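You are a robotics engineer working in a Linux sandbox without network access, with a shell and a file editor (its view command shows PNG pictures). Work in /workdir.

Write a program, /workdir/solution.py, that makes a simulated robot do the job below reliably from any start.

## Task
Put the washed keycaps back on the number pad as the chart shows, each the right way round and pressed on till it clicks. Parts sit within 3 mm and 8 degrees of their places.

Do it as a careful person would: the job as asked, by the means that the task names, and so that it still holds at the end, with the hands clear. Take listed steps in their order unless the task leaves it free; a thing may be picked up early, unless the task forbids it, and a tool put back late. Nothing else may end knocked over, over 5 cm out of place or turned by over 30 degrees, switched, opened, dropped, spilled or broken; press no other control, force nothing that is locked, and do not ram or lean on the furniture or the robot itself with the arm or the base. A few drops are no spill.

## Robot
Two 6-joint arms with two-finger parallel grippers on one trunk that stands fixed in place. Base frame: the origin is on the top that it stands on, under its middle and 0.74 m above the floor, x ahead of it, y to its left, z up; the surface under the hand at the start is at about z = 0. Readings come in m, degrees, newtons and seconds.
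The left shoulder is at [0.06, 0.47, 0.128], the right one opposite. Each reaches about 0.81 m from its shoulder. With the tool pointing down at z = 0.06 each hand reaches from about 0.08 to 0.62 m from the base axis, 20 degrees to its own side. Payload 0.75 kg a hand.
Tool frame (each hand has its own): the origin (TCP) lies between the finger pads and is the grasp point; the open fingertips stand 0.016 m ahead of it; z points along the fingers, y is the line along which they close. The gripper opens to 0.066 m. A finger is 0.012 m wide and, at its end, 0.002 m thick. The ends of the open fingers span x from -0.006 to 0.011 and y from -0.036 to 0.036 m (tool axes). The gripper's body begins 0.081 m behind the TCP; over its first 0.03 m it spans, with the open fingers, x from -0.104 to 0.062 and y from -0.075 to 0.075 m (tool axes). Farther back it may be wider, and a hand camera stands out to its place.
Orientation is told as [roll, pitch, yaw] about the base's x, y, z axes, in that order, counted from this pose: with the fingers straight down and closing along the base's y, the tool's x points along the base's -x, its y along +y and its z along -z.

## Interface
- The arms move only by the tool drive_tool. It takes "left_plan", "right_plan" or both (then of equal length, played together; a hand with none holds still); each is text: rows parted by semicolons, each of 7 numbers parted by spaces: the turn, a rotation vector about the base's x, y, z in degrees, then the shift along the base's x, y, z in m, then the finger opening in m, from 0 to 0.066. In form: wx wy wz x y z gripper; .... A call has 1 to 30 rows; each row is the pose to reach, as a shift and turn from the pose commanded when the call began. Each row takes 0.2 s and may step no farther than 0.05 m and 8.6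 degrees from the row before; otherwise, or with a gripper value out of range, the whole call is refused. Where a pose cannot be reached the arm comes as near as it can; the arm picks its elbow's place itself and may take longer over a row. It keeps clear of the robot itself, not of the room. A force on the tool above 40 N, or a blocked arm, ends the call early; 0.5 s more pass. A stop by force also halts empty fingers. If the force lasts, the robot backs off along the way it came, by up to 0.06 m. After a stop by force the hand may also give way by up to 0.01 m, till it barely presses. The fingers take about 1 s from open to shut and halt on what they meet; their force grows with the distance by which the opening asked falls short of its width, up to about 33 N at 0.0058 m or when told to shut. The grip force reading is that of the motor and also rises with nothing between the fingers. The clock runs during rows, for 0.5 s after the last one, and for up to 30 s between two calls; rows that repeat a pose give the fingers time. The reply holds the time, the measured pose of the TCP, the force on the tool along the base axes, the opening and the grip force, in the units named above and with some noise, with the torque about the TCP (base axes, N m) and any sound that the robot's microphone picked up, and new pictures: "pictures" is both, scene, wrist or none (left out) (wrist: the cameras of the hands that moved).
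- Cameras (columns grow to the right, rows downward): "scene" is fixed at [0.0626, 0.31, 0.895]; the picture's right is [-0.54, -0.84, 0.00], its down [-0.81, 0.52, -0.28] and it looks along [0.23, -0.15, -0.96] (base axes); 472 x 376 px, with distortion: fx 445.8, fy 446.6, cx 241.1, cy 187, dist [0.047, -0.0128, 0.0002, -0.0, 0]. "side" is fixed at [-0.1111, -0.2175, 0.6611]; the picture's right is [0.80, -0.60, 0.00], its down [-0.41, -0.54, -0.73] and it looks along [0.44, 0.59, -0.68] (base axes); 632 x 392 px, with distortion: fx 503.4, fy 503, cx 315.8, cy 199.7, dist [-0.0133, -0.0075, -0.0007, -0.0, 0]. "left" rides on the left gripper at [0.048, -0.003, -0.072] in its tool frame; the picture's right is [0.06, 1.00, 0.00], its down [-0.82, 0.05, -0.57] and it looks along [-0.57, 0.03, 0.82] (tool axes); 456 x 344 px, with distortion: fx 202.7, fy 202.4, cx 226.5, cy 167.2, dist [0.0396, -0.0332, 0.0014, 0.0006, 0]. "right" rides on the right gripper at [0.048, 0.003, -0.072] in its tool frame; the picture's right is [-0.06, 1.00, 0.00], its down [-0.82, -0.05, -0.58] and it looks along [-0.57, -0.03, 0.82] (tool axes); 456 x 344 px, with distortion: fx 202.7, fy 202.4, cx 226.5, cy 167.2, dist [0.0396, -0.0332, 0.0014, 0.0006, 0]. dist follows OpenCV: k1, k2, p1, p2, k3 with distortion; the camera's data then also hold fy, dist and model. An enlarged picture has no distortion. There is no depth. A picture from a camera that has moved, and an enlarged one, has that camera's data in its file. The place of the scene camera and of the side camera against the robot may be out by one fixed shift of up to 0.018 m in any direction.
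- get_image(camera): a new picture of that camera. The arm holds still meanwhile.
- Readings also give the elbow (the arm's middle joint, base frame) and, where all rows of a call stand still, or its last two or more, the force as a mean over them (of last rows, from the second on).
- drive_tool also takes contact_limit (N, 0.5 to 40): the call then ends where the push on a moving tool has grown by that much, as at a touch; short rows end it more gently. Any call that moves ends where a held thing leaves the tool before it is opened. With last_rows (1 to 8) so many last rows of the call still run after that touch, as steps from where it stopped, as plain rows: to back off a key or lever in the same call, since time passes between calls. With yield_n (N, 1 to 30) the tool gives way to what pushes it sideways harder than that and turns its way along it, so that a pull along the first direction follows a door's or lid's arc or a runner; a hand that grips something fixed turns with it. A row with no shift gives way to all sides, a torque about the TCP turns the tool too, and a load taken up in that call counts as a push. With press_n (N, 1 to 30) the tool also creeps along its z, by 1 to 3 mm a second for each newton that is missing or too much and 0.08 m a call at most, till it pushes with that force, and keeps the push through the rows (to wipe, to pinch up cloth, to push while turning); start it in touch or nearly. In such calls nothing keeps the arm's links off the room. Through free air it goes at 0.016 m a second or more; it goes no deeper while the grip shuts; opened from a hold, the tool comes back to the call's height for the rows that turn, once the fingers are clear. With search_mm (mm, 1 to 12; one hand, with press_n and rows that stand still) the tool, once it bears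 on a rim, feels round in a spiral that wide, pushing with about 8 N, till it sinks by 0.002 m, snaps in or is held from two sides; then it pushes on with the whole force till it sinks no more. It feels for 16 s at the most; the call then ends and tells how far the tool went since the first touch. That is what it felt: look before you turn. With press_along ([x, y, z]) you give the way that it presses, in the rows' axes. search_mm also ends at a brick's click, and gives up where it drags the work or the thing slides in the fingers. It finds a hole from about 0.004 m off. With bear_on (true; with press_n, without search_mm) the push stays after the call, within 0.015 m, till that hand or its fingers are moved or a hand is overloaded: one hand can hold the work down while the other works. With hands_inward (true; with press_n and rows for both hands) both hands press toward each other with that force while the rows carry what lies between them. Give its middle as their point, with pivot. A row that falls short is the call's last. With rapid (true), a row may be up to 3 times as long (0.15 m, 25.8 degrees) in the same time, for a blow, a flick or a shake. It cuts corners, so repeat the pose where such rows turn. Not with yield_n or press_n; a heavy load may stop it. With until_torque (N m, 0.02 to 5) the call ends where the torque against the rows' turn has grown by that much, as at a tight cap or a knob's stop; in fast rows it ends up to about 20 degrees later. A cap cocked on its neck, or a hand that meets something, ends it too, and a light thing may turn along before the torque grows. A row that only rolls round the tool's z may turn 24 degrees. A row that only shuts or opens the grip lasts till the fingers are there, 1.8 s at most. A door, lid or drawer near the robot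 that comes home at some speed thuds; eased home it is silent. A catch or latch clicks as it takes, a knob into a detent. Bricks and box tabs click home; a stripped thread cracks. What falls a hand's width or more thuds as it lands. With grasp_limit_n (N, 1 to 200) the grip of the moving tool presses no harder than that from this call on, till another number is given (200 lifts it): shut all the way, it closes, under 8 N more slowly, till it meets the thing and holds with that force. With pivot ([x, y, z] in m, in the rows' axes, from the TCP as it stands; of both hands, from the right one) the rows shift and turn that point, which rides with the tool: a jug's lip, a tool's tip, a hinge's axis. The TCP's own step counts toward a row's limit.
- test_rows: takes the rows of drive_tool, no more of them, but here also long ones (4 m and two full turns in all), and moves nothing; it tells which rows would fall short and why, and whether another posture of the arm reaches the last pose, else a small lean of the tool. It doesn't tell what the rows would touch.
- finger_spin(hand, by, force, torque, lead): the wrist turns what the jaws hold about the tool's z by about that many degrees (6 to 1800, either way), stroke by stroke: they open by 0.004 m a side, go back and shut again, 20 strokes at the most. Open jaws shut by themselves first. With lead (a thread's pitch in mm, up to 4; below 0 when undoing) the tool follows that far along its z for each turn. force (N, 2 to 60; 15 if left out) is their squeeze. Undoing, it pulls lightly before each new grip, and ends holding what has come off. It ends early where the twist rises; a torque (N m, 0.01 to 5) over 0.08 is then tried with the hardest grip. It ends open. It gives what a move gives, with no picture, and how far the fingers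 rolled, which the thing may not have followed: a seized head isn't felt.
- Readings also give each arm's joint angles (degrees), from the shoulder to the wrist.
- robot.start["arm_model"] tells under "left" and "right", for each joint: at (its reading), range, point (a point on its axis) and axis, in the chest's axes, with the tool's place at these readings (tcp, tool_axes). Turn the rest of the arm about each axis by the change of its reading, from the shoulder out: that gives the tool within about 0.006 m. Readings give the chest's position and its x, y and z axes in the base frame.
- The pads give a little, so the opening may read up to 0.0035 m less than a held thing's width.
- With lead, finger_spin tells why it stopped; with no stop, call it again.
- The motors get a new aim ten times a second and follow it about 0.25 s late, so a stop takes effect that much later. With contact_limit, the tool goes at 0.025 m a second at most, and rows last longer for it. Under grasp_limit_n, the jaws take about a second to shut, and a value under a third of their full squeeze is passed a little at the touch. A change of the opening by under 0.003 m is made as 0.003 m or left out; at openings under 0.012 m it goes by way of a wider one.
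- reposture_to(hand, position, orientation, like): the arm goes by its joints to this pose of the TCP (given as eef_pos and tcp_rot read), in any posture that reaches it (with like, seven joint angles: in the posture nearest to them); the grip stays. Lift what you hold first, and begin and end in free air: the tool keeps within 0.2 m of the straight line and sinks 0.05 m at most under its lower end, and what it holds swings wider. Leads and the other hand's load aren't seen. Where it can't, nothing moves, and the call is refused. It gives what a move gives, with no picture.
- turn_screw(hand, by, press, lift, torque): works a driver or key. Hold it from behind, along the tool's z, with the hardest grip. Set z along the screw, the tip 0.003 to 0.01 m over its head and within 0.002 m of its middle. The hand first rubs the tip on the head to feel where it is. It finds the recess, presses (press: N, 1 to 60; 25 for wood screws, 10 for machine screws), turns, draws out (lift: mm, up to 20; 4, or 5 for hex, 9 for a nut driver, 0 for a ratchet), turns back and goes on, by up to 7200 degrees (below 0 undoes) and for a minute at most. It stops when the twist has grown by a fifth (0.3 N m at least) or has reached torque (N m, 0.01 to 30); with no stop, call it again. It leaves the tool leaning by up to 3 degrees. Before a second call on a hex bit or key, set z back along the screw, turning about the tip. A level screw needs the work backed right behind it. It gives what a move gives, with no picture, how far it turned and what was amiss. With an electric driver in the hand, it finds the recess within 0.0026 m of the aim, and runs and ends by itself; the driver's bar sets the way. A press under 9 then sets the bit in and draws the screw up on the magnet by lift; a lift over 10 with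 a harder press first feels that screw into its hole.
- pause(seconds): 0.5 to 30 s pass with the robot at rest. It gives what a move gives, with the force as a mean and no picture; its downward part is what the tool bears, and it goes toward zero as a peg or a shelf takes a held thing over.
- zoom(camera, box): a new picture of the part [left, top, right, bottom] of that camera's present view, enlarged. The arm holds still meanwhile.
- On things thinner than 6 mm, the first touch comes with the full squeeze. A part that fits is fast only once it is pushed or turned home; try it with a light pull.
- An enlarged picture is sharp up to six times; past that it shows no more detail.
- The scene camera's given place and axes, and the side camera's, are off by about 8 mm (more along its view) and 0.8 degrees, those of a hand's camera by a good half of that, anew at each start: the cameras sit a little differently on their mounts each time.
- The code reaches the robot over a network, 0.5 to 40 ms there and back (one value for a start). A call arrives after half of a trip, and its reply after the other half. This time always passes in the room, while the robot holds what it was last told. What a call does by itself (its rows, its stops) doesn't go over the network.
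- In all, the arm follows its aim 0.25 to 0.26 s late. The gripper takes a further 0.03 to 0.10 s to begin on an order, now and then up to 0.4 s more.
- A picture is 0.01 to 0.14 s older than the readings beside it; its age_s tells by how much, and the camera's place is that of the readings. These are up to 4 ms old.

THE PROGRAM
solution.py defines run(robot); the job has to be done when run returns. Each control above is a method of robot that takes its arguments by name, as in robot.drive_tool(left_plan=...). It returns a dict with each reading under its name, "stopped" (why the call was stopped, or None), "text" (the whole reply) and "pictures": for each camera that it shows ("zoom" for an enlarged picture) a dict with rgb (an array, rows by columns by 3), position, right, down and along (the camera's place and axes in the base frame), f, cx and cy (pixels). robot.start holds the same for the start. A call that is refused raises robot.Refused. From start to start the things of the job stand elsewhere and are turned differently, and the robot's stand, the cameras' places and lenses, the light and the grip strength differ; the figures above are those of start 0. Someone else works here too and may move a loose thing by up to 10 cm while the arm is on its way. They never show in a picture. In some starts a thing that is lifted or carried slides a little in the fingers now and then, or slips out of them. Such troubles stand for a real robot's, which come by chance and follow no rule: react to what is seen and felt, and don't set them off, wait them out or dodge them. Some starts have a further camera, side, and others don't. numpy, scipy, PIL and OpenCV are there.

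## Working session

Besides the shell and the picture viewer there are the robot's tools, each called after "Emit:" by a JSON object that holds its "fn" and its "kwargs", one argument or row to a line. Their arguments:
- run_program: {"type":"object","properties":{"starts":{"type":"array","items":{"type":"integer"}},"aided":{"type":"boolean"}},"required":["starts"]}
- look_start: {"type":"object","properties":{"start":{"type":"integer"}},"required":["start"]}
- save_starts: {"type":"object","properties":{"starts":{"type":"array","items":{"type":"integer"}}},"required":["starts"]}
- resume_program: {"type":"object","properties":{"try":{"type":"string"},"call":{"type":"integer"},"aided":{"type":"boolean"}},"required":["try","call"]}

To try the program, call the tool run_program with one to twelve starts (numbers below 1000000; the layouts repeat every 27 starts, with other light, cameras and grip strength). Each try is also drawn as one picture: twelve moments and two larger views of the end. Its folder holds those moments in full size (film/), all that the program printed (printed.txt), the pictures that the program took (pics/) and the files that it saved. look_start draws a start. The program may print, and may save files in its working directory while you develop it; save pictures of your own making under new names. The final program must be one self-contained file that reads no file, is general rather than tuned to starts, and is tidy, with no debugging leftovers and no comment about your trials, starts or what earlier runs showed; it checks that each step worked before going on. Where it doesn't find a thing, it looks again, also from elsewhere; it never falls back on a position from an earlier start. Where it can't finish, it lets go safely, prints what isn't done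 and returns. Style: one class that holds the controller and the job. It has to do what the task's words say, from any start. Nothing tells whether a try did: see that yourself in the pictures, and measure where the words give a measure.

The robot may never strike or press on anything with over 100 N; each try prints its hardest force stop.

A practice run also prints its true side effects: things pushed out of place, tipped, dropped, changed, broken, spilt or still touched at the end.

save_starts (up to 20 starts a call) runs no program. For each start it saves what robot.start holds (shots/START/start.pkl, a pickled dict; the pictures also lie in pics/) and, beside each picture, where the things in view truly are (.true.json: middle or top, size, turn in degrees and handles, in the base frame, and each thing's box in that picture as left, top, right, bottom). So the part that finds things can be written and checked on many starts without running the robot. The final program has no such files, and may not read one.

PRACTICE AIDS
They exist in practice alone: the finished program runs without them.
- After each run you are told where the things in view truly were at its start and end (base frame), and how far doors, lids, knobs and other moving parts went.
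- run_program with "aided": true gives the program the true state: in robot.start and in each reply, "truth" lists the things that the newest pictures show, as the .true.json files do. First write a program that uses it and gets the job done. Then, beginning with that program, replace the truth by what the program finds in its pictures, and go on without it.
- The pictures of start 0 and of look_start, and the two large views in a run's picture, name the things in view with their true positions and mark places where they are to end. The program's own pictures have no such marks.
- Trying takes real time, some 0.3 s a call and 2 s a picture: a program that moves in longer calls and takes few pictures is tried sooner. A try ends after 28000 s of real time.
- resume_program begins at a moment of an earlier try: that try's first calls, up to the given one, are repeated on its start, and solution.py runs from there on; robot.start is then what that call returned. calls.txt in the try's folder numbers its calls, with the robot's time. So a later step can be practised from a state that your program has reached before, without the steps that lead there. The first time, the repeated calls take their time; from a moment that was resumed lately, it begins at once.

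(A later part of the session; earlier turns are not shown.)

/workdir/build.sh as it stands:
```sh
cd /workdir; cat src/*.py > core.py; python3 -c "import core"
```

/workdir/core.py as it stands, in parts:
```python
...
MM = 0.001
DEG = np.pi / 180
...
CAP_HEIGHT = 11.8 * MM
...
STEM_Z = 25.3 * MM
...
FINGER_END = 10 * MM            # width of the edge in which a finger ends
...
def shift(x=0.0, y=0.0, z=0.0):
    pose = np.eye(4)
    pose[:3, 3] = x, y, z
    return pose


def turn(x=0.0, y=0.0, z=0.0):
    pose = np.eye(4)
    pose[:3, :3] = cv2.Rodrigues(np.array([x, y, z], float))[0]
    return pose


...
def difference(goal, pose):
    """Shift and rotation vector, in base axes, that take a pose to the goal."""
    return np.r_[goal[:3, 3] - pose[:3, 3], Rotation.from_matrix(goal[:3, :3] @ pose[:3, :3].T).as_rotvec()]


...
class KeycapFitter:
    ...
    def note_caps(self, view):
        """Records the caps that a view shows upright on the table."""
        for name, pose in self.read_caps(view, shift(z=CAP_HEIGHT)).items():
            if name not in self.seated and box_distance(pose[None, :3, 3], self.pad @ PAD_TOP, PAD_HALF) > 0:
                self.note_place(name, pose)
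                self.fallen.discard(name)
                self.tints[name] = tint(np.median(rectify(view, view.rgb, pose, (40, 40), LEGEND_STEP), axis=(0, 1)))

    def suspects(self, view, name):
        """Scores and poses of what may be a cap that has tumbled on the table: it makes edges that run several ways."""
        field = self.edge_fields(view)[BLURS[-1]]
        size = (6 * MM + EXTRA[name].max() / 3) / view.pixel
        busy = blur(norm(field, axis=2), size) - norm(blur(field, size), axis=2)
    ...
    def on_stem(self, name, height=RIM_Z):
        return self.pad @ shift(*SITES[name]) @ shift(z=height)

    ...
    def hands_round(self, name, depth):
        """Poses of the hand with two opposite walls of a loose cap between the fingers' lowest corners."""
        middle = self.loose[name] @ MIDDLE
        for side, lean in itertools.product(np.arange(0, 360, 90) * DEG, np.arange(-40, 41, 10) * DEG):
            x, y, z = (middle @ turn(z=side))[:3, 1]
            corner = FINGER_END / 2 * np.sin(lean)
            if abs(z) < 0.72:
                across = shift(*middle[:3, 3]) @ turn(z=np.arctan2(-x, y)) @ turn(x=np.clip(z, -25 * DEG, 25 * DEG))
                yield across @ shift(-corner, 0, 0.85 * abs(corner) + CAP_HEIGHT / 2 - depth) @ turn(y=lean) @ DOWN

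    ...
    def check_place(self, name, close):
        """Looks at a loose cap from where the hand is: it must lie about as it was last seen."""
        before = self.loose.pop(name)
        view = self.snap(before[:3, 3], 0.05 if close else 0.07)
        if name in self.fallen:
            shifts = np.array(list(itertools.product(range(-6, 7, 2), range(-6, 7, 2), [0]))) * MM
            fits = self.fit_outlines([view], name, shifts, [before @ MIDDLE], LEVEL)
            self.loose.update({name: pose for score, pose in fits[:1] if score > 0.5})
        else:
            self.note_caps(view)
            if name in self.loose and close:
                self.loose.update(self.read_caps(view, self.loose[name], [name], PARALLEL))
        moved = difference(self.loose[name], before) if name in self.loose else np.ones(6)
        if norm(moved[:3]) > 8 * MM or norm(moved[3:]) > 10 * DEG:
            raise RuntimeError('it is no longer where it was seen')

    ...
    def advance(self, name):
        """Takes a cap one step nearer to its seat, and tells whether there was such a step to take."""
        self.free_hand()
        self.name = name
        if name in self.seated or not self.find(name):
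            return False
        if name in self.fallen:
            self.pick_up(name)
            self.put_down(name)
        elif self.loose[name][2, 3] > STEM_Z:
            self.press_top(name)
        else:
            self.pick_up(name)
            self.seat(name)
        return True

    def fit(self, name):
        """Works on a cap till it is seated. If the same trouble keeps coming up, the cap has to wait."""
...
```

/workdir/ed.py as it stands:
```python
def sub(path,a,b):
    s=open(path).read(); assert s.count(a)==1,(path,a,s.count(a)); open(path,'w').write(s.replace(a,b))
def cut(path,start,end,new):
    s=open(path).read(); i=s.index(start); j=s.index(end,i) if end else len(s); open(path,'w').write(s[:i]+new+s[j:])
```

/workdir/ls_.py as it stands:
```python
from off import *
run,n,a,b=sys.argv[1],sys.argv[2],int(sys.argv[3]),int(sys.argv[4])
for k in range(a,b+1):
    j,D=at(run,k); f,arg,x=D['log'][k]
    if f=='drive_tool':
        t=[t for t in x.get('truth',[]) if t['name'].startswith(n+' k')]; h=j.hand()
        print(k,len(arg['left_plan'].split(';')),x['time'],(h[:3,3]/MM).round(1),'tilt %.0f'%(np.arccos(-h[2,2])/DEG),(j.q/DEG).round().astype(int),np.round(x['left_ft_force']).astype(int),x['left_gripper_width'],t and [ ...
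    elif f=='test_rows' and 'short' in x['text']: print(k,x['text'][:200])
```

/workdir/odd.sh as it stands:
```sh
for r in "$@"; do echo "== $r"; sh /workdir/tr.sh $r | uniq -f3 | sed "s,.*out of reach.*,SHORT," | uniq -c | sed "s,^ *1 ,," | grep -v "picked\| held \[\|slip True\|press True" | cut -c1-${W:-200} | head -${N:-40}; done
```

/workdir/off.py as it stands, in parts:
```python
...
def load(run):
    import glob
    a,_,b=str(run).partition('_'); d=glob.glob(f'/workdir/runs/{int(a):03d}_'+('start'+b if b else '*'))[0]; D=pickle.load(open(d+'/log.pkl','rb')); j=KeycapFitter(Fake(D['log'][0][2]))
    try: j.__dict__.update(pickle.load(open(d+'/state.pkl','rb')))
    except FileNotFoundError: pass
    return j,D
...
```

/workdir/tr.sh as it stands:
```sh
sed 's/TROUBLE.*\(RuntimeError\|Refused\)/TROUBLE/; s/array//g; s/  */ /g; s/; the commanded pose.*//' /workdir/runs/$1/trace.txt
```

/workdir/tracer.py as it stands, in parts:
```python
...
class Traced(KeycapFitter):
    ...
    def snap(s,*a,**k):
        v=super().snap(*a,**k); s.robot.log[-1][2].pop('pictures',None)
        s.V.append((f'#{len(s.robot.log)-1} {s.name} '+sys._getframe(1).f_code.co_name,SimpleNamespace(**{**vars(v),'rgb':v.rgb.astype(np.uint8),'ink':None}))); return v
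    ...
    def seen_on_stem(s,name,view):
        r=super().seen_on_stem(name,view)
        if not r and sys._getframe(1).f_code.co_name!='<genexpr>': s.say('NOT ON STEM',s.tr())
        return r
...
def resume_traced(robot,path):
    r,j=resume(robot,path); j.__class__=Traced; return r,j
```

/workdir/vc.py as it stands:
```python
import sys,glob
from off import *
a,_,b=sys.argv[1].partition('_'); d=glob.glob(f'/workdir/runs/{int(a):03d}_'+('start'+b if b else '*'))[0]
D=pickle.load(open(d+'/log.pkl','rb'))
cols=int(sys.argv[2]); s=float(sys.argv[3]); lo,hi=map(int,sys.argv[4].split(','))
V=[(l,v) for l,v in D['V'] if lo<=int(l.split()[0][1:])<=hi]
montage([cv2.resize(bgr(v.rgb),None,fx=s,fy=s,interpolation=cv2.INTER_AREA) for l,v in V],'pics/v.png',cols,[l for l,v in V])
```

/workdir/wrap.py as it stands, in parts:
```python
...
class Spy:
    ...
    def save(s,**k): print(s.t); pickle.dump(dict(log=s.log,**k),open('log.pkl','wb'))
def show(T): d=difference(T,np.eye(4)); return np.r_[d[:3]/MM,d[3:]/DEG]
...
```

Emit:
{"fn": "run_program", "kwargs": {
  "starts": [16,17,18,19,24,25],
  "aided": true
}}

```text
start 16: the program ran to its end; ended at 727 s after 597 calls; force stops 0; side effects: none; picture: runs/045_start16/film.png
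truly, at the start (base frame, m): number pad middle [0.305, 0.2, 0.011], turned -90.0 degrees; num keycap middle [0.368, 0.404, 0.006], turned -83.0 degrees; slash keycap middle [0.257, 0.288, 0.006], turned -148.0 degrees; star keycap middle [0.332, 0.015, 0.006], turned 41.0 degrees; minus keycap middle [0.171, 0.127, 0.006], turned -91.0 degrees; seven keycap middle [0.184, 0.084, 0.006], turned -94.0 degrees; eight keycap middle [0.237, 0.338, 0.006], turned 26.0 degrees; nine keycap middle [0.155, 0.261, 0.006], turned -126.0 degrees; plus keycap middle [0.46, 0.175, 0.006], turned -135.0 degrees; four keycap middle [0.267, 0.424, 0.006], turned -94.0 degrees; five keycap middle [0.406, 0.034, 0.006], turned -49.0 degrees; six keycap middle [0.381, 0.086, 0.006], turned 171.0 degrees; one keycap middle [0.329, 0.36, 0.006], turned -14.0 degrees; two keycap middle [0.225, 0.11, 0.006], turned -18.0 degrees; three keycap middle [0.326, 0.067, 0.006], turned -171.0 degrees; enter keycap middle [0.438, 0.263, 0.006], turned 12.0 degrees
truly, at the end (base frame, m): number pad middle [0.299, 0.207, 0.011], turned -91.0 degrees; num keycap middle [0.332, 0.236, 0.029], turned -90.0 degrees; slash keycap middle [0.331, 0.217, 0.029], turned -90.0 degrees; star keycap middle [0.331, 0.198, 0.029], turned -92.0 degrees; minus keycap middle [0.331, 0.178, 0.029], turned -91.0 degrees; seven keycap middle [0.312, 0.236, 0.029], turned -91.0 degrees; eight keycap middle [0.312, 0.217, 0.029], turned -91.0 degrees; nine keycap middle [0.312, 0.198, 0.029], turned -90.0 degrees; plus keycap middle [0.302, 0.179, 0.029], turned -90.0 degrees; four keycap middle [0.293, 0.236, 0.029], turned -90.0 degrees; five keycap middle [0.293, 0.217, 0.029], turned -91.0 degrees; six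 keycap middle [0.293, 0.198, 0.029], turned -91.0 degrees; one keycap middle [0.274, 0.236, 0.029], turned -91.0 degrees; two keycap middle [0.274, 0.217, 0.029], turned -90.0 degrees; three keycap middle [0.274, 0.198, 0.029], turned -91.0 degrees; enter keycap middle [0.264, 0.179, 0.029], turned -91.0 degrees
Cap "nine" needs another try: it is no longer where it was seen
All caps are pressed on.
{'test_rows': [71, 20.579955577850342], 'drive_tool': [388, 649.330296754837], 'zoom': [138, 109.39208698272705]}

start 17: the program ran to its end; ended at 1156 s after 949 calls; force stops 0; side effects: none; picture: runs/045_start17/film.png
truly, at the start (base frame, m): number pad middle [0.305, 0.2, 0.011], turned -90.0 degrees; num keycap middle [0.317, 0.493, 0.006], turned -165.0 degrees; slash keycap middle [0.329, 0.288, 0.006], turned -29.0 degrees; star keycap middle [0.37, -0.007, 0.006], turned -79.0 degrees; minus keycap middle [0.166, 0.142, 0.006], turned -38.0 degrees; seven keycap middle [0.209, 0.053, 0.006], turned 92.0 degrees; eight keycap middle [0.187, 0.334, 0.006], turned -110.0 degrees; nine keycap middle [0.256, 0.291, 0.006], turned 35.0 degrees; plus keycap middle [0.41, 0.076, 0.006], turned 168.0 degrees; four keycap middle [0.266, 0.343, 0.006], turned 30.0 degrees; five keycap middle [0.482, 0.132, 0.006], turned -64.0 degrees; six keycap middle [0.445, 0.185, 0.006], turned -84.0 degrees; one keycap middle [0.366, 0.345, 0.006], turned -174.0 degrees; two keycap middle [0.132, 0.073, 0.006], turned -66.0 degrees; three keycap middle [0.312, 0.086, 0.006], turned -116.0 degrees; enter keycap middle [0.441, 0.263, 0.006], turned 180.0 degrees
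truly, at the end (base frame, m): number pad middle [0.297, 0.214, 0.011], turned -92.0 degrees; num keycap middle [0.33, 0.242, 0.029], turned -91.0 degrees; slash keycap middle [0.329, 0.223, 0.029], turned -92.0 degrees; star keycap middle [0.329, 0.204, 0.029], turned -92.0 degrees; minus keycap middle [0.328, 0.185, 0.029], turned -92.0 degrees; seven keycap middle [0.311, 0.242, 0.029], turned -92.0 degrees; eight keycap middle [0.31, 0.223, 0.029], turned -92.0 degrees; nine keycap middle [0.31, 0.204, 0.029], turned -92.0 degrees; plus keycap middle [0.3, 0.186, 0.029], turned -91.0 degrees; four keycap middle [0.292, 0.243, 0.029], turned -92.0 degrees; five keycap middle [0.291, 0.224, 0.029], turned -92.0 degrees; six keycap middle [0.291, 0.205, 0.029], turned -92.0 degrees; one keycap middle [0.273, 0.244, 0.029], turned -92.0 degrees; two keycap middle [0.272, 0.225, 0.029], turned -95.0 degrees; three keycap middle [0.272, 0.206, 0.029], turned -92.0 degrees; enter keycap middle [0.262, 0.187, 0.029], turned -92.0 degrees
Cap "seven" needs another try: stopped in row 5 (left hand): the held thing left the tool; the commanded pose is now the measured one
Cap "seven" needs another try: stopped in row 7 (left hand): the held thing left the tool; the commanded pose is now the measured one
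Cap "eight" needs another try: stopped in row 5 (left hand): the held thing left the tool; the commanded pose is now the measured one
Cap "two" needs another try: stopped in row 6 (left hand): the held thing left the tool; the commanded pose is now the measured one
All caps are pressed on.
{'test_rows': [147, 61.641459465026855], 'drive_tool': [592, 1081.232416152954], 'zoom': [210, 162.30816006660461]}

start 18: the program ran to its end; ended at 741 s after 612 calls; force stops 0; side effects: none; picture: runs/045_start18/film.png
truly, at the start (base frame, m): number pad middle [0.255, 0.15, 0.011], turned -90.0 degrees; num keycap middle [0.156, 0.221, 0.006], turned -99.0 degrees; slash keycap middle [0.135, 0.132, 0.006], turned -114.0 degrees; star keycap middle [0.34, -0.062, 0.006], turned -78.0 degrees; minus keycap middle [0.156, 0.067, 0.006], turned 127.0 degrees; seven keycap middle [0.068, 0.098, 0.006], turned -133.0 degrees; eight keycap middle [0.332, 0.279, 0.006], turned -69.0 degrees; nine keycap middle [0.164, 0.334, 0.006], turned 123.0 degrees; plus keycap middle [0.368, 0.108, 0.006], turned 8.0 degrees; four keycap middle [0.301, 0.23, 0.006], turned 138.0 degrees; five keycap middle [0.184, 0.011, 0.006], turned -80.0 degrees; six keycap middle [0.307, 0.014, 0.006], turned -64.0 degrees; one keycap middle [0.186, 0.266, 0.006], turned 61.0 degrees; two keycap middle [0.123, -0.03, 0.006], turned 113.0 degrees; three keycap middle [0.312, 0.054, 0.006], turned -14.0 degrees; enter keycap middle [0.376, 0.165, 0.006], turned -94.0 degrees
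truly, at the end (base frame, m): number pad middle [0.249, 0.161, 0.011], turned -91.0 degrees; num keycap middle [0.282, 0.19, 0.029], turned -90.0 degrees; slash keycap middle [0.282, 0.171, 0.029], turned -91.0 degrees; star keycap middle [0.281, 0.152, 0.029], turned -90.0 degrees; minus keycap middle [0.281, 0.133, 0.029], turned -90.0 degrees; seven keycap middle [0.263, 0.19, 0.029], turned -91.0 degrees; eight keycap middle [0.263, 0.171, 0.029], turned -90.0 degrees; nine keycap middle [0.262, 0.152, 0.029], turned -84.0 degrees; plus keycap middle [0.253, 0.133, 0.029], turned -91.0 degrees; four keycap middle [0.244, 0.19, 0.029], turned -90.0 degrees; five keycap middle [0.244, 0.171, 0.029], turned -90.0 degrees; six keycap middle [0.243, 0.152, 0.029], turned -91.0 degrees; one keycap middle [0.225, 0.19, 0.029], turned -91.0 degrees; two keycap middle [0.225, 0.171, 0.029], turned -91.0 degrees; three keycap middle [0.224, 0.152, 0.029], turned -91.0 degrees; enter keycap middle [0.215, 0.133, 0.029], turned -91.0 degrees
All caps are pressed on.
{'drive_tool': [419, 677.0488772392273], 'test_rows': [63, 19.735759019851685], 'zoom': [130, 104.45686841011047]}

start 19: the program ran to its end; ended at 752 s after 621 calls; force stops 1, the hardest at 40 N; side effects: none; picture: runs/045_start19/film.png
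truly, at the start (base frame, m): number pad middle [0.255, 0.15, 0.011], turned -90.0 degrees; num keycap middle [0.146, 0.329, 0.006], turned -13.0 degrees; slash keycap middle [0.329, 0.268, 0.006], turned 158.0 degrees; star keycap middle [0.406, 0.081, 0.006], turned -125.0 degrees; minus keycap middle [0.102, 0.091, 0.006], turned -120.0 degrees; seven keycap middle [0.106, 0.03, 0.006], turned -78.0 degrees; eight keycap middle [0.146, 0.182, 0.006], turned -104.0 degrees; nine keycap middle [0.214, 0.232, 0.006], turned -4.0 degrees; plus keycap middle [0.391, 0.141, 0.006], turned 157.0 degrees; four keycap middle [0.389, 0.421, 0.006], turned -55.0 degrees; five keycap middle [0.16, 0.069, 0.006], turned -107.0 degrees; six keycap middle [0.299, 0.038, 0.006], turned 12.0 degrees; one keycap middle [0.226, 0.271, 0.006], turned 9.0 degrees; two keycap middle [0.122, -0.08, 0.006], turned 62.0 degrees; three keycap middle [0.215, 0.036, 0.006], turned -116.0 degrees; enter keycap middle [0.404, 0.216, 0.006], turned 44.0 degrees
truly, at the end (base frame, m): number pad middle [0.25, 0.162, 0.011], turned -91.0 degrees; num keycap middle [0.283, 0.189, 0.029], turned -92.0 degrees; slash keycap middle [0.282, 0.17, 0.029], turned -92.0 degrees; star keycap middle [0.282, 0.151, 0.029], turned -92.0 degrees; minus keycap middle [0.281, 0.132, 0.029], turned -91.0 degrees; seven keycap middle [0.264, 0.19, 0.029], turned -92.0 degrees; eight keycap middle [0.263, 0.171, 0.029], turned -91.0 degrees; nine keycap middle [0.263, 0.152, 0.029], turned -92.0 degrees; plus keycap middle [0.253, 0.133, 0.029], turned -91.0 degrees; four keycap middle [0.245, 0.19, 0.029], turned -92.0 degrees; five keycap middle [0.244, 0.171, 0.029], turned -92.0 degrees; six keycap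 middle [0.244, 0.152, 0.029], turned -91.0 degrees; one keycap middle [0.226, 0.191, 0.029], turned -91.0 degrees; two keycap middle [0.225, 0.172, 0.029], turned -92.0 degrees; three keycap middle [0.225, 0.153, 0.029], turned -91.0 degrees; enter keycap middle [0.215, 0.134, 0.029], turned -91.0 degrees
Cap "star" needs another try: it is no longer where it was seen
Cap "star" needs another try: stopped in row 4 (left hand): the force on the tool passed its limit at 40 N (the readings are from after the stop); the commanded pose is now the measured one
Cap "zero" needs another try: stopped in row 5 (left hand): the held thing left the tool; the commanded pose is now the measured one
Cap "enter" needs another try: it has slid in the fingers
All caps are pressed on.
{'test_rows': [75, 26.98541831970215], 'drive_tool': [403, 739.1552982330322], 'zoom': [143, 112.34157705307007]}

start 24: the program ran to its end; ended at 803 s after 637 calls; force stops 0; side effects: none; picture: runs/045_start24/film.png
truly, at the start (base frame, m): number pad middle [0.305, 0.15, 0.011], turned -90.0 degrees; num keycap middle [0.308, 0.334, 0.006], turned 42.0 degrees; slash keycap middle [0.28, 0.238, 0.006], turned -94.0 degrees; star keycap middle [0.406, -0.017, 0.006], turned -89.0 degrees; minus keycap middle [0.213, 0.158, 0.006], turned 11.0 degrees; seven keycap middle [0.168, -0.008, 0.006], turned -16.0 degrees; eight keycap middle [0.212, 0.255, 0.006], turned -49.0 degrees; nine keycap middle [0.11, 0.259, 0.006], turned 162.0 degrees; plus keycap middle [0.4, 0.055, 0.006], turned -73.0 degrees; four keycap middle [0.219, 0.3, 0.006], turned 18.0 degrees; five keycap middle [0.321, -0.019, 0.006], turned -99.0 degrees; six keycap middle [0.352, 0.03,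 0.006], turned 26.0 degrees; one keycap middle [0.391, 0.339, 0.006], turned 23.0 degrees; two keycap middle [0.099, -0.023, 0.006], turned -127.0 degrees; three keycap middle [0.201, 0.086, 0.006], turned -13.0 degrees; enter keycap middle [0.454, 0.261, 0.006], turned 20.0 degrees
truly, at the end (base frame, m): number pad middle [0.302, 0.158, 0.011], turned -87.0 degrees; num keycap middle [0.333, 0.188, 0.029], turned -87.0 degrees; slash keycap middle [0.334, 0.169, 0.029], turned -88.0 degrees; star keycap middle [0.335, 0.15, 0.029], turned -88.0 degrees; minus keycap middle [0.336, 0.131, 0.029], turned -88.0 degrees; seven keycap middle [0.314, 0.187, 0.029], turned -88.0 degrees; eight keycap middle [0.315, 0.168, 0.029], turned -87.0 degrees; nine keycap middle [0.316, 0.149, 0.029], turned -87.0 degrees; plus keycap middle [0.307, 0.13, 0.029], turned -87.0 degrees; four keycap middle [0.295, 0.186, 0.029], turned -88.0 degrees; five keycap middle [0.296, 0.167, 0.029], turned -87.0 degrees; six keycap middle [0.297, 0.148, 0.029], turned -88.0 degrees; one keycap middle [0.276, 0.186, 0.029], turned -88.0 degrees; two keycap middle [0.277, 0.167, 0.029], turned -87.0 degrees; three keycap middle [0.278, 0.148, 0.029], turned -87.0 degrees; enter keycap middle [0.269, 0.128, 0.029], turned -87.0 degrees
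Cap "star" needs another try: it is not seen in the fingers
Cap "five" needs another try: stopped in row 5 (left hand): the held thing left the tool; the commanded pose is now the measured one
All caps are pressed on.
{'test_rows': [75, 24.22861623764038], 'drive_tool': [420, 710.68026471138], 'zoom': [142, 111.75207948684692]}

start 25: the program ran to its end; ended at 742 s after 660 calls; force stops 0; side effects: none; picture: runs/045_start25/film.png
truly, at the start (base frame, m): number pad middle [0.305, 0.15, 0.011], turned -90.0 degrees; num keycap middle [0.189, 0.377, 0.006], turned -134.0 degrees; slash keycap middle [0.322, 0.259, 0.006], turned 172.0 degrees; star keycap middle [0.352, -0.035, 0.006], turned -37.0 degrees; minus keycap middle [0.151, 0.081, 0.006], turned 125.0 degrees; seven keycap middle [0.122, 0.125, 0.006], turned -99.0 degrees; eight keycap middle [0.189, 0.312, 0.006], turned -40.0 degrees; nine keycap middle [0.154, 0.26, 0.006], turned -10.0 degrees; plus keycap middle [0.4, 0.05, 0.006], turned -119.0 degrees; four keycap middle [0.202, 0.267, 0.006], turned -141.0 degrees; five keycap middle [0.235, 0.007, 0.006], turned -68.0 degrees; six keycap middle [0.244, 0.067, 0.006], turned -47.0 degrees; one keycap middle [0.264, 0.286, 0.006], turned 130.0 degrees; two keycap middle [0.159, 0.0, 0.006], turned -63.0 degrees; three keycap middle [0.311, 0.019, 0.006], turned -49.0 degrees; enter keycap middle [0.406, 0.169, 0.006], turned 3.0 degrees
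truly, at the end (base frame, m): number pad middle [0.301, 0.157, 0.011], turned -90.0 degrees; num keycap middle [0.332, 0.186, 0.029], turned -90.0 degrees; slash keycap middle [0.333, 0.166, 0.029], turned -90.0 degrees; star keycap middle [0.333, 0.147, 0.029], turned -89.0 degrees; minus keycap middle [0.333, 0.128, 0.029], turned -90.0 degrees; seven keycap middle [0.313, 0.185, 0.029], turned -90.0 degrees; eight keycap middle [0.314, 0.166, 0.029], turned -90.0 degrees; nine keycap middle [0.314, 0.147, 0.029], turned -90.0 degrees; plus keycap middle [0.304, 0.128, 0.029], turned -90.0 degrees; four keycap middle [0.294, 0.185, 0.029], turned -89.0 degrees; five keycap middle [0.294, 0.166, 0.029], turned -90.0 degrees; six keycap middle [0.295, 0.147, 0.029], turned -90.0 degrees; one keycap middle [0.275, 0.185, 0.029], turned -90.0 degrees; two keycap middle [0.275, 0.166, 0.029], turned -90.0 degrees; three keycap middle [0.276, 0.147, 0.029], turned -90.0 degrees; enter keycap middle [0.266, 0.128, 0.029], turned -90.0 degrees
Cap "plus" needs another try: the fingers did not get a good hold of it
Cap "three" needs another try: it is no longer where it was seen
All caps are pressed on.
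{'drive_tool': [416, 670.1441533565521], 'test_rows': [105, 30.517024755477905], 'zoom': [139, 111.49145102500916]}
```

```bash
cd /workdir && N=16 W=150 sh odd.sh 045_start16 045_start17 045_start18 045_start19 045_start24 045_start25
```

```text
== 045_start16
#60 68s None calibrated True [302.1 197. -89.4]
#112 110s None 17 found
#197 217s star press False 30.4[-2 0 18] 30.3[-3 2 25] 30.2[-4 4 32] 30.2[-4 3 31] 30.8[0 0 4]
#209 232s star TOP True 0.0:(0.5 1.3 0.5)1N 0.0:(0.3 2.6 -1.1)1N 0.0:(-0.1 1.0 0.4)3N | 35.0[-1 2 16] 35.1[-3 4 4]
#295 340s nine TROUBLE it is no longer where it was seen TRUE [162 335 6] -117 0
#296 342s nine SEARCH from [158. 257. 12.] TRUE [162 335 6] -117 0
#299 345s nine FOUND True [165. 330. 12.] False TRUE [162 335 6] -117 0
== 045_start17
#60 68s None calibrated True [297.8 200.3 -90.4]
#92 91s None 17 found
 #208 234.0 stopped in row 5 (left hand): the held thing left the tool; the commanded p {}
#208 234s seven TROUBLE stopped in row 5 (left hand): the held thing left the tool; the comman 0.0:(-1.2 -0.0 1.2)2N 0.0:(-1.1 0.8 0.2)1N | TRUE [209 
#210 237s seven SEARCH from [207. 55. 21.] TRUE [209 55 6] 91 0
#213 240s seven FOUND True [208. 55. 12.] False TRUE [209 55 6] 91 0
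#234 270s seven slip False 6.5:(2.0 -2.8 9.9)1N 2.8:(0.1 -2.3 3.8)1N 1.6:(-0.1 -2.3 2.9)8N
 #239 275.7 stopped in row 7 (left hand): the held thing left the tool; the commanded p {}
#239 276s seven TROUBLE stopped in row 7 (left hand): the held thing left the tool; the comman TRUE [331 273 12] 115 124
#241 279s seven SEARCH from [313. 230. 48.] TRUE [340 266 8] 138 100
#259 293s seven OUTLINE search_pad 5
#262 307s seven OUTLINE suspects 1 0.91 [339 266 8] t100
#277 320s seven OUTLINE examine 5 0.86 [338 266 7] t99
#277 320s seven FOUND True [334. 270. 6.] True TRUE [340 266 8] 138 100
#280 325s seven OUTLINE check_place 1 0.89 [339 266 7] t99
#282 327s seven OUTLINE check_place 1 0.87 [338 266 7] t99
== 045_start18
#61 71s None calibrated True [249.4 149.7 -89.8]
#91 92s None 17 found
#273 322s nine press False 30.8[-1 0 16] 30.7[-2 0 25] 30.6[-1 -2 29] 30.5[ 0 -2 29] 30.7[-2 0 7]
#284 337s nine TOP True 0.0:(0.7 1.0 -0.1)2N 0.0:(-0.4 0.6 0.0)5N | 35.2[ 1 -1 16] 34.3[ 0 -2 24] 34.5[0 0 7]
== 045_start19
#60 68s None calibrated True [251.9 148. -89.5]
#106 102s None 17 found
#130 132s num press False 31.9[-1 0 18] 31.9[-1 0 22] 31.6[-3 1 31] 31.6[-3 2 29] 32.8[ 2 -3 2]
#142 146s num TOP True 0.0:(1.3 1.4 -0.4)2N 0.0:(0.5 2.2 -1.3)-0N 0.0:(0.2 2.0 0.4)3N | 35.3[ 1 1 14] 35.5[-2 3 -1]
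#173 184s star TROUBLE it is no longer where it was seen TRUE [338 30 6] -122 0
#173 184s star SEARCH from [410. 81. 12.] TRUE [338 30 6] -122 0
#176 187s star FOUND True [342. 29. 12.] False TRUE [338 30 6] -122 0
 #201 215.6 stopped in row 4 (left hand): the force on the tool passed its limit at 40 {}
#201 216s star TROUBLE stopped in row 4 (left hand): the force on the tool passed its limit a TRUE [283 140 28] -90 1
#204 218s star NOT ON STEM TRUE [283 140 29] -90 0
 #499 587.5 stopped in row 5 (left hand): the held thing left the tool; the commanded p {}
#499 588s zero TROUBLE stopped in row 5 (left hand): the held thing left the tool; the comman 0.0:(-0.0 2.4 -3.6)0N | 
#501 591s zero SEARCH from [411. 8. 16.] 
#504 594s zero FOUND True [413. 5. 12.] False 
#582 702s enter TROUBLE it has slid in the fingers TRUE [217 134 44] -91 2
#590 716s enter PUT [262. 306. 0.] tilt 1 0.0:(-1.3 -0.1 0.3)1N 0.0:(0.0 -0.1 -0.3)1N | TRUE [260 307 6] -90 0
== 045_start24
#60 68s None calibrated True [298.3 149.8 -90. ]
#121 137s None 17 found
#191 221s star TROUBLE it is not seen in the fingers TRUE [337 141 50] -89 0
#201 240s star PUT [306. 386. 0.] tilt 1 0.0:(-0.8 -1.1 -0.9)1N 0.0:(0.1 -1.0 -0.0)2N 0.0:(-0.2 0.4 0.4)2N | TRUE [306 388 6] 90 0
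#201 240s star SEARCH from [306. 386. 0.] TRUE [306 388 6] 90 0
#204 244s star FOUND True [306. 388. 12.] False TRUE [306 388 6] 90 0
 #377 468.2 stopped in row 5 (left hand): the held thing left the tool; the commanded p {}
#377 468s five TROUBLE stopped in row 5 (left hand): the held thing left the tool; the comman 0.0:(-0.8 2.7 -3.9)1N | TRUE [319 -19 6] -99 0
#379 471s five SEARCH from [318. -16. 17.] TRUE [319 -19 6] -99 0
#382 474s five FOUND True [319. -19. 12.] False TRUE [319 -19 6] -99 0
== 045_start25
#61 70s None calibrated True [300.3 149.1 -89.7]
#108 101s None 17 found
#225 205s star slip False 11.5:(0.4 -0.4 10.7)0N 6.5:(2.9 -1.1 9.3)2N 2.8:(2.7 -1.9 4.3)1N 1.6:(-0.6 -0.9 0.6)1N 0.8:(-0.6 -0.8 0.4)4N -2.4:(-0.6 -0.9
#436 462s plus TROUBLE the fingers did not get a good hold of it 0.0:(-0.1 0.5 0.7)1N 0.0:(-0.4 0.8 -1.3)2N | TRUE [400 50 6] -119 0
#535 582s three TROUBLE it is no longer where it was seen TRUE [392 -10 6] -49 0
#617 687s dot press False 32.0[-1 1 13] 31.6[-1 0 28] 31.4[-2 2 29] 31.4[ 0 0 32] 32.5[ 2 -2 2]
#629 702s dot TOP True 0.0:(0.6 1.1 -0.0)2N 0.0:(0.9 1.1 0.1)1N 0.0:(0.8 1.0 0.5)3N | 35.5[ 4 -3 14] 35.2[ 1 -1 3]
```

```bash
cd /workdir && sh tr.sh 045_start18 | grep " nine " | cut -c1-200; python3 ls_.py 45_18 nine 263 288 | cut -c1-150 | sed 's/\[ *-\?[0-9]* *-\?[0-9]* *-\?[0-9]* *-\?[0-9]* \+-\?[0-9]\+ \+-\?[0-9]\+\] \[/[/; s/  */ /g'; python3 vc.py 45_18 4 0.7 260,290
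```

```text
#258 301s nine picked 0.0:(0.9 1.5 0.1)1N 0.0:(0.7 1.6 -0.2)2N | w 0.0146 held [-1.2 0. -3.2 0.3 30.1 -0.1] -1 d5.7
#264 311s nine held [-0.9 -0.1 -3.4 0.6 30.1 -1.1] -1 d6.0 pad [248.6 150. -89.1]
#268 316s nine slip True 11.5:(-0.5 -0.5 11.5)2N 6.5:(0.3 0.3 5.9)2N 2.8:(-0.0 0.6 3.7)2N -2.4:(0.1 -0.1 -2.4)4N
#273 322s nine press False 30.8[-1 0 16] 30.7[-2 0 25] 30.6[-1 -2 29] 30.5[ 0 -2 29] 30.7[-2 0 7]
#284 337s nine TOP True 0.0:(0.7 1.0 -0.1)2N 0.0:(-0.4 0.6 0.0)5N | 35.2[ 1 -1 16] 34.3[ 0 -2 24] 34.5[0 0 7]
263 7 311.0 [266.6 139.4 50.8] tilt 30 [0 0 2] 0.0146 [[0.265, 0.14, 0.048], -89.0, 1] 
265 3 312.2 [268.2 140.4 46.3] tilt 30 [ 0 -2 2] 0.0146 [[0.267, 0.141, 0.044], -89.0, 1] 
266 3 313.4 [269. 141.3 40.8] tilt 30 [ 0 -1 2] 0.0146 [[0.267, 0.141, 0.038], -89.0, 1] 
267 3 314.5 [268.6 141.6 38.6] tilt 30 [-1 -1 2] 0.0146 [[0.267, 0.142, 0.036], -89.0, 1] 
268 4 315.9 [268.8 140.8 32.4] tilt 30 [0 0 4] 0.0146 [[0.267, 0.141, 0.03], -89.0, 1] 
269 4 317.2 [268.1 141.2 30.8] tilt 30 [-1 0 16] 0.0142 [[0.267, 0.141, 0.029], -90.0, 5] 
270 4 318.6 [267.9 141.1 30.7] tilt 30 [-2 0 25] 0.0142 [[0.267, 0.141, 0.029], -89.0, 6] 
271 4 319.9 [267.9 141.1 30.6] tilt 30 [-1 -2 29] 0.0142 [[0.267, 0.141, 0.029], -89.0, 6] 
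272 4 321.2 [267.7 141. 30.5] tilt 30 [ 0 -2 29] 0.0142 [[0.266, 0.141, 0.029], -90.0, 7] 
273 3 322.4 [268. 141.2 30.7] tilt 30 [-2 0 7] 0.0144 [[0.266, 0.141, 0.029], -90.0, 7] 
274 2 323.3 [267.8 141.7 30.6] tilt 30 [-2 2 5] 0.0178 [[0.267, 0.143, 0.028], -86.0, 0] 
275 6 325.0 [269.4 139.3 54.7] tilt 30 [ 0 0 -1] 0.0172 [[0.267, 0.143, 0.03], -83.0, 0] 
278 17 329.3 [270.4 144.8 75.6] tilt 1 [-2 2 0] 0.0046 [[0.267, 0.143, 0.03], -83.0, 0] 
279 6 331.0 [268. 142.3 45.4] tilt 0 [0 0 1] 0.0046 [[0.267, 0.143, 0.03], -83.0, 0] 
280 4 332.3 [268.4 141.8 38.8] tilt 0 [1 0 2] 0.0046 [[0.267, 0.143, 0.03], -83.0, 0] 
281 3 333.5 [267.3 141.4 35.7] tilt 0 [0 2 5] 0.0046 [[0.267, 0.143, 0.03], -83.0, 0] 
282 4 334.8 [267.3 141.2 35.2] tilt 0 [ 1 -1 16] 0.0046 [[0.267, 0.143, 0.029], -83.0, 1] 
283 4 336.1 [267.3 141.2 34.3] tilt 0 [ 0 -2 24] 0.0046 [[0.267, 0.143, 0.028], -83.0, 0] snap 
284 3 337.3 [267.4 141.3 34.5] tilt 0 [0 0 7] 0.0046 [[0.267, 0.143, 0.029], -83.0, 0] 
285 8 339.4 [268. 140.1 62.4] tilt 0 [ 0 0 -2] 0.0046 [[0.267, 0.143, 0.029], -83.0, 0] 
286 2 340.8 [268.7 139.9 63.6] tilt 0 [ 0 1 -2] 0.0296 [[0.267, 0.143, 0.029], -83.0, 0] 
```

View /workdir/pics/v.png

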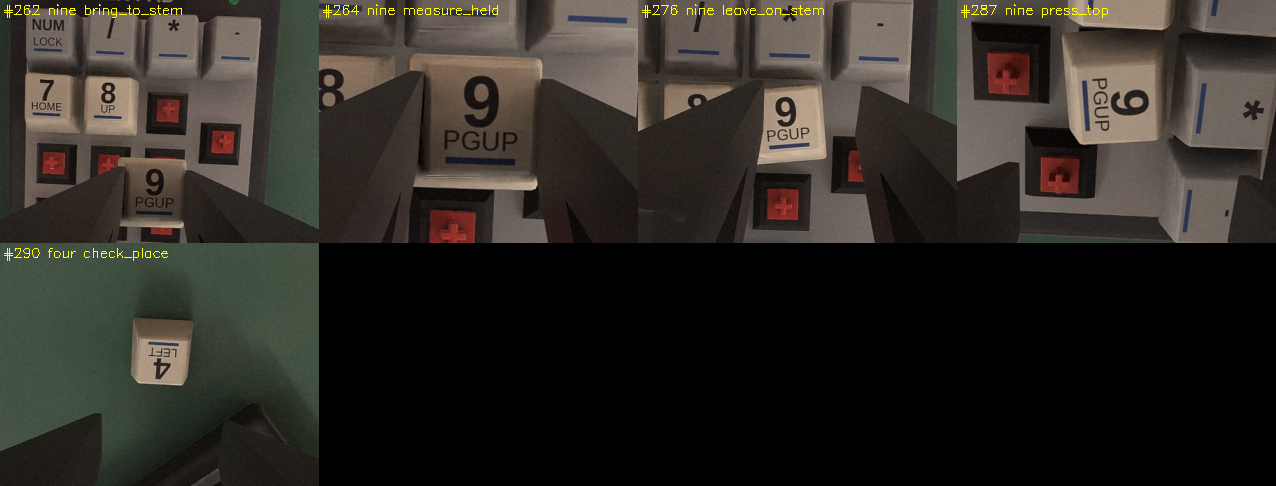

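```bash
cd /workdir && cat > ps.py <<'E'
import re,glob,pickle,numpy as np,sys,os
sys.path.insert(0,'/workdir')
rows=pickle.load(open('ps.pkl','rb')) if os.path.exists('ps.pkl') else {}
for d in sorted(glob.glob('runs/039_*')+glob.glob('runs/040_*')+glob.glob('runs/04[5-9]_*')+glob.glob('runs/05*')):
    if d in rows or not os.path.exists(d+'/trace.txt'): continue
    rows[d]=[]; log=pickle.load(open(d+'/log.pkl','rb'))['log']
    for l in open(d+'/trace.txt'):
        m=re.search(r'picked.*held \[(.*?)\]',l)
        if m: p=np.array(m[1].split(),float)
        m=re.search(r'\s{3}held \[(.*?)\] \S+ d(\S+)',l)
        if m: h=np.array(m[1].split(),float); dep=float(m[2])
        m=re.match(r'#(\d+) \S+ (\w+)\s+press (\w+) (.*)',l)
        if m:
            c=int(m[1]); n=m[4].count('[')
            T=[t for x in log[c-n+1:c] for t in x[2].get('truth',[]) if t['name']==m[2]+' keycap']
            F=max([x[2]['left_ft_force'][2] for x in log[c-n+1:c+1]])
            rows[d].append((m[2],h[4],h[0],p[0],dep,m[3]=='True',n-1,max([t['tilt'] for t in T],default=-1),F))
pickle.dump(rows,open('ps.pkl','wb'))
R=[r for d,v in rows.items() for r in v if len(sys.argv)<2 or d>='runs/'+sys.argv[1]]
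for lean in range(-40,41,10):
    S=[r for r in R if abs(r[1]-lean)<5]; sg=np.sign(lean) or 1
    S.sort(key=lambda r:-sg*r[2])
    if not S: continue
    print('lean',lean,len(S),'fail',sum(not r[5] for r in S),'mean offset %.1f sd %.1f, at pick %.1f'%(np.mean([-sg*r[2] for r in S]),np.std([r[2] for r in S]),np.mean([-sg*r[3] for r in S])))
    print('   ',' '.join('%.1f%s'%(-sg*r[2],'X' if not r[5] else '' if r[7]<2 else 't%d'%r[7]) for r in (S if len(S)<40 else S[:12]+S[-6:])))
print('forces',np.percentile([r[8] for r in R],[50,90,99,100]),'steps',np.bincount([r[6] for r in R if r[5]]))
E
python3 ps.py; python3 ls_.py 45_19 star 197 206 | cut -c1-150 | sed 's/  */ /g'
```

```text
lean -40 2 fail 0 mean offset 3.1 sd 1.4, at pick 2.8
    1.7 4.4
lean -30 2 fail 1 mean offset 1.2 sd 1.4, at pick 1.7
    -0.2X 2.7
lean -20 14 fail 1 mean offset 1.8 sd 0.9, at pick 1.9
    0.3 0.7X 0.8 1.2 1.4 1.6 1.6 1.6 2.0t2 2.1t2 2.4 2.6 3.4 3.7
lean -10 23 fail 0 mean offset 0.9 sd 1.1, at pick 1.1
    -1.4 -1.0t2 -0.5 -0.3t2 -0.3 0.2 0.6 0.7 0.7 0.8 0.8 0.9 1.1 1.1 1.1 1.3 1.4 1.6 1.8 2.0 2.0 2.3 3.2t2
lean 0 177 fail 0 mean offset 0.1 sd 0.8, at pick 0.1
    -2.4 -2.4 -1.8t3 -1.7 -1.5 -1.5 -1.5t2 -1.5 -1.4 -1.3 -1.2 -1.2 1.7 1.7 1.8 1.8 2.8 3.6t3
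lean 10 61 fail 0 mean offset 0.7 sd 0.8, at pick 0.9
    -1.0 -0.8t5 -0.8t3 -0.7t2 -0.5 -0.4 -0.4 -0.3t2 -0.3 -0.3t2 -0.2 0.0 1.7 1.8 1.9 2.5 2.6 2.7
lean 20 29 fail 2 mean offset 1.5 sd 0.8, at pick 1.8
    -0.2X 0.0t2 0.2t3 0.5t5 0.7t2 0.8t3 0.9t3 1.0 1.0t2 1.1 1.2 1.3 1.4t2 1.5 1.5t2 1.6 1.6 1.6t3 1.7t3 1.7t2 1.8t2 1.9t3 1.9t4 2.0t2 2.2 2.4 2.7X 3.1 3.3
lean 30 24 fail 7 mean offset 1.8 sd 0.9, at pick 2.1
    -0.0X 0.4 0.7X 0.9X 1.0 1.1t5 1.1t5 1.2X 1.3 1.3X 1.8t2 1.9t3 2.0 2.0 2.1X 2.1X 2.5 2.6t5 2.6 2.7 3.0 3.1t3 3.1 3.6
lean 40 3 fail 0 mean offset 1.9 sd 1.0, at pick 2.2
    1.2t4 1.3t2 3.3
forces [18.5   24.32  31.062 32.2  ] steps [  0 166 150   8]
197 4 211.0 [292.5 137.5 38.4] tilt 7 [ 51 18 99 8 68 141] [1 0 1] 0.0145 [[0.289, 0.14, 0.036], -89.0, 1] 
198 3 212.1 [291.6 138.1 36.1] tilt 7 [ 51 19 100 8 67 141] [1 0 0] 0.0145 [[0.288, 0.141, 0.034], -89.0, 1] 
199 3 213.2 [291.1 138.2 35.7] tilt 7 [ 51 19 100 8 67 141] [0 0 0] 0.0145 [[0.288, 0.141, 0.033], -90.0, 1] 
200 3 214.3 [290.3 138. 33.5] tilt 7 [ 51 19 100 8 67 141] [0 0 1] 0.0145 [[0.287, 0.141, 0.031], -90.0, 1] 
201 4 215.6 [292.4 138.5 34.4] tilt 7 [ 51 19 100 7 67 141] [ 4 -1 4] 0.0059 [[0.284, 0.141, 0.028], -90.0, 1] snap stopped in row 4 
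202 2 216.5 [292.6 139.3 34.5] tilt 7 [ 51 19 100 8 67 141] [ 1 -1 1] 0.0168 [[0.284, 0.141, 0.029], -90.0, 0] 
203 6 218.2 [296.6 138.4 54.2] tilt 7 [ 50 17 98 8 69 140] [ 0 0 -2] 0.0168 [[0.284, 0.141, 0.029], -90.0, 0] 
205 6 220.0 [293.5 137.1 40.7] tilt 6 [ 51 18 100 8 67 141] [1 0 1] 0.0168 [[0.284, 0.141, 0.029], -90.0, 0] 
206 2 220.9 [293.6 137.3 40.4] tilt 6 [ 51 18 100 8 67 141] [0 0 2] 0.0106 [[0.284, 0.141, 0.029], -90.0, 0] 
```

```bash
cd /workdir && cat >> ed.py <<'E'
def rep(a,b):
    import glob
    hits=[f for f in glob.glob('/workdir/src/*.py') if a in open(f).read()]
    assert len(hits)==1,(a,hits)
    s=open(hits[0]).read(); assert s.count(a)==1; open(hits[0],'w').write(s.replace(a,b))
E
python3 - <<'E'
from ed import *
rep('''            corner = FINGER_END / 2 * np.sin(lean)
''','''            ahead, below = 4 * MM * np.tanh(lean / (20 * DEG)), 0.85 * FINGER_END / 2 * abs(np.sin(lean))
''')
rep('''shift(-corner, 0, 0.85 * abs(corner) + CAP_HEIGHT / 2 - depth)''','''shift(-ahead, 0, below + CAP_HEIGHT / 2 - depth)''')
rep('''        self.fallen.discard(name)
        if name in self.clicked:
            self.seated.add(name)
        else:
            self.loose[name] = top
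        return True
''','''        self.fallen.discard(name)
        if name in self.clicked:
            self.seated.add(name)
        else:
            self.loose[name] = top @ turn(z=difference(pose, top)[5])
        return True
''')
rep('''        if name in self.fallen:
            shifts =''','''        if name not in self.fallen and before[2, 3] > STEM_Z:
            self.seen_on_stem(name, view)
        elif name in self.fallen:
            shifts =''')
rep('''        elif self.loose[name][2, 3] > STEM_Z:
''','''        elif np.all(np.abs(difference(self.loose[name], self.on_stem(name))) < [5 * MM] * 3 + [4.5 * DEG] * 3):
''')
E
sh build.sh; ls runs/045_start18/state27*; cat > solution.py <<'E'
import sys; sys.path.insert(0,'/workdir')
from tracer import *
def run(robot):
    r,j=resume_traced(robot,'/workdir/runs/045_start18/state276.pkl')
    try:
        j.seen_on_stem('nine',j.snap(j.on_stem('nine')[:3,3],.05)); print(show(inv(j.pad)@j.loose['nine'])); j.fit('nine')
    finally: r.save(V=j.V)
E
```

```text
runs/045_start18/state276.pkl
```

Emit:
{"fn": "resume_program", "kwargs": {
  "try": "045_start18",
  "call": 276,
  "aided": true
}}

```text
start 18: the program ran to its end; ended at 355 s after 28 calls; force stops 0; side effects: none; picture: runs/046_start18/film.png
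truly, at the start (base frame, m): number pad middle [0.255, 0.15, 0.011], turned -90.0 degrees; num keycap middle [0.156, 0.221, 0.006], turned -99.0 degrees; slash keycap middle [0.135, 0.132, 0.006], turned -114.0 degrees; star keycap middle [0.34, -0.062, 0.006], turned -78.0 degrees; minus keycap middle [0.156, 0.067, 0.006], turned 127.0 degrees; seven keycap middle [0.068, 0.098, 0.006], turned -133.0 degrees; eight keycap middle [0.332, 0.279, 0.006], turned -69.0 degrees; nine keycap middle [0.164, 0.334, 0.006], turned 123.0 degrees; plus keycap middle [0.368, 0.108, 0.006], turned 8.0 degrees; four keycap middle [0.301, 0.23, 0.006], turned 138.0 degrees; five keycap middle [0.184, 0.011, 0.006], turned -80.0 degrees; six keycap middle [0.307, 0.014, 0.006], turned -64.0 degrees; one keycap middle [0.186, 0.266, 0.006], turned 61.0 degrees; two keycap middle [0.123, -0.03, 0.006], turned 113.0 degrees; three keycap middle [0.312, 0.054, 0.006], turned -14.0 degrees; enter keycap middle [0.376, 0.165, 0.006], turned -94.0 degrees
truly, at the end (base frame, m): number pad middle [0.255, 0.153, 0.011], turned -89.0 degrees; num keycap middle [0.286, 0.182, 0.029], turned -89.0 degrees; slash keycap middle [0.286, 0.163, 0.029], turned -90.0 degrees; star keycap middle [0.287, 0.144, 0.029], turned -88.0 degrees; minus keycap middle [0.287, 0.125, 0.029], turned -89.0 degrees; seven keycap middle [0.267, 0.182, 0.029], turned -89.0 degrees; eight keycap middle [0.267, 0.163, 0.029], turned -89.0 degrees; nine keycap middle [0.268, 0.144, 0.029], turned -89.0 degrees; plus keycap middle [0.368, 0.108, 0.006], turned 8.0 degrees; four keycap middle [0.301, 0.23, 0.006], turned 138.0 degrees; five keycap middle [0.184, 0.011, 0.006], turned -80.0 degrees; six keycap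 middle [0.307, 0.014, 0.006], turned -64.0 degrees; one keycap middle [0.186, 0.266, 0.006], turned 61.0 degrees; two keycap middle [0.123, -0.03, 0.006], turned 113.0 degrees; three keycap middle [0.312, 0.054, 0.006], turned -14.0 degrees; enter keycap middle [0.376, 0.165, 0.006], turned -94.0 degrees
[ 9.52 19.05 35.4   0.    0.    6.62]
{'zoom': [6, 5.177650451660156], 'test_rows': [2, 0.6990702152252197], 'drive_tool': [20, 41.02969026565552]}
```

```bash
cd /workdir && sh tr.sh 046_start18 | cut -c1-260; python3 vc.py 45_24 3 0.8 186,192; sh tr.sh 045_start24 | grep "star picked" | head -1 | cut -c1-200;  sh tr.sh 045_start17 | grep -A4 "^#22. .*seven picked" | cut -c1-200; python3 ls_.py 45_17 seven 229 240 | cut -c1-150 | sed 's/  */ /g'
```

```text
#10 336s nine picked 0.0:(0.5 0.4 0.6)0N 0.0:(0.5 0.7 0.6)3N | w 0.0146 held [-0.6 -0. -4.3 -0.1 0. -0.1] -1 d4.3
#15 339s nine held [-0.9 -0.2 -4.4 2.1 -1.6 -0.7] -1 d4.6 pad [248.8 151.5 -89. ]
#21 346s nine slip True 11.5:(-1.4 1.3 8.7)-0N 10.5:(-0.1 0.4 8.5)2N 6.5:(-0.0 0.1 7.7)0N 2.8:(0.6 -0.1 5.9)1N -2.4:(0.8 -0.4 -1.0)2N -2.0:(0.1 -0.6 -2.0)2N
#24 350s nine press True 30.2[ 1 -2 15] 29.2[ 2 -3 19] 29.3[ 0 -1 4]
#186 216s star picked 0.0:(-1.7 1.2 -3.3)1N | w 0.0148 held [ 0.5 -0. -4.6 -0.6 -9.7 -0.4] 0 d5.4
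#223 256s seven picked 0.0:(0.9 0.2 0.0)1N 0.0:(1.1 0.1 0.2)1N | w 0.0143 held [ 1.8 0. -5.9 0. -0.2 0.1] -1 d5.9
#229 264s seven held [ 3.5 -0.3 -7.2 -10.4 -3.5 0.1] -1 d7.5 pad [297. 200.9 -90.2]
#231 266s seven held [ 3.3 -0.3 -6.9 -10.4 -3.5 0. ] -1 d7.2 pad [297. 200.9 -90.2]
#234 270s seven slip False 6.5:(2.0 -2.8 9.9)1N 2.8:(0.1 -2.3 3.8)1N 1.6:(-0.1 -2.3 2.9)8N
 #239 275.7 stopped in row 7 (left hand): the held thing left the tool; the commanded p {}
230 6 266.2 [313.4 229.7 47.6] tilt 11 [ 48 13 107 -6 70 -126] [-1 1 0] 0.0147 [[0.316, 0.23, 0.046], -90.0, 3] 
232 4 267.6 [314.8 226.9 41.3] tilt 11 [ 48 14 107 -6 69 -125] [0 0 1] 0.0147 [[0.317, 0.227, 0.039], -90.0, 3] 
233 4 268.9 [313. 227.4 35.3] tilt 11 [ 48 14 108 -6 68 -126] [ 1 -1 1] 0.0147 [[0.315, 0.228, 0.033], -90.0, 3] 
234 3 270.1 [312.8 227.4 34.4] tilt 11 [ 48 14 108 -6 68 -126] [-1 0 8] 0.0143 [[0.315, 0.227, 0.032], -90.0, 3] 
235 8 272.2 [315.1 226.4 57.5] tilt 11 [ 47 12 105 -6 72 -126] [ 0 0 -2] 0.0143 [[0.317, 0.226, 0.056], -90.0, 3] 
237 5 273.8 [313.4 219. 77. ] tilt 11 [ 49 12 102 -6 76 -126] [ 1 0 -2] 0.0143 [[0.316, 0.219, 0.075], -90.0, 3] 
239 7 275.7 [313.1 230.1 48. ] tilt 11 [ 47 13 107 -6 70 -126] [0 1 2] 0.0119 [[0.331, 0.273, 0.012], 115.0, 124] stopped in row 7 
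240 2 276.6 [313.2 230. 47.9] tilt 11 [ 47 13 107 -6 70 -126] [1 0 0] 0.0147 [[0.34, 0.266, 0.008], 138.0, 100] 
```

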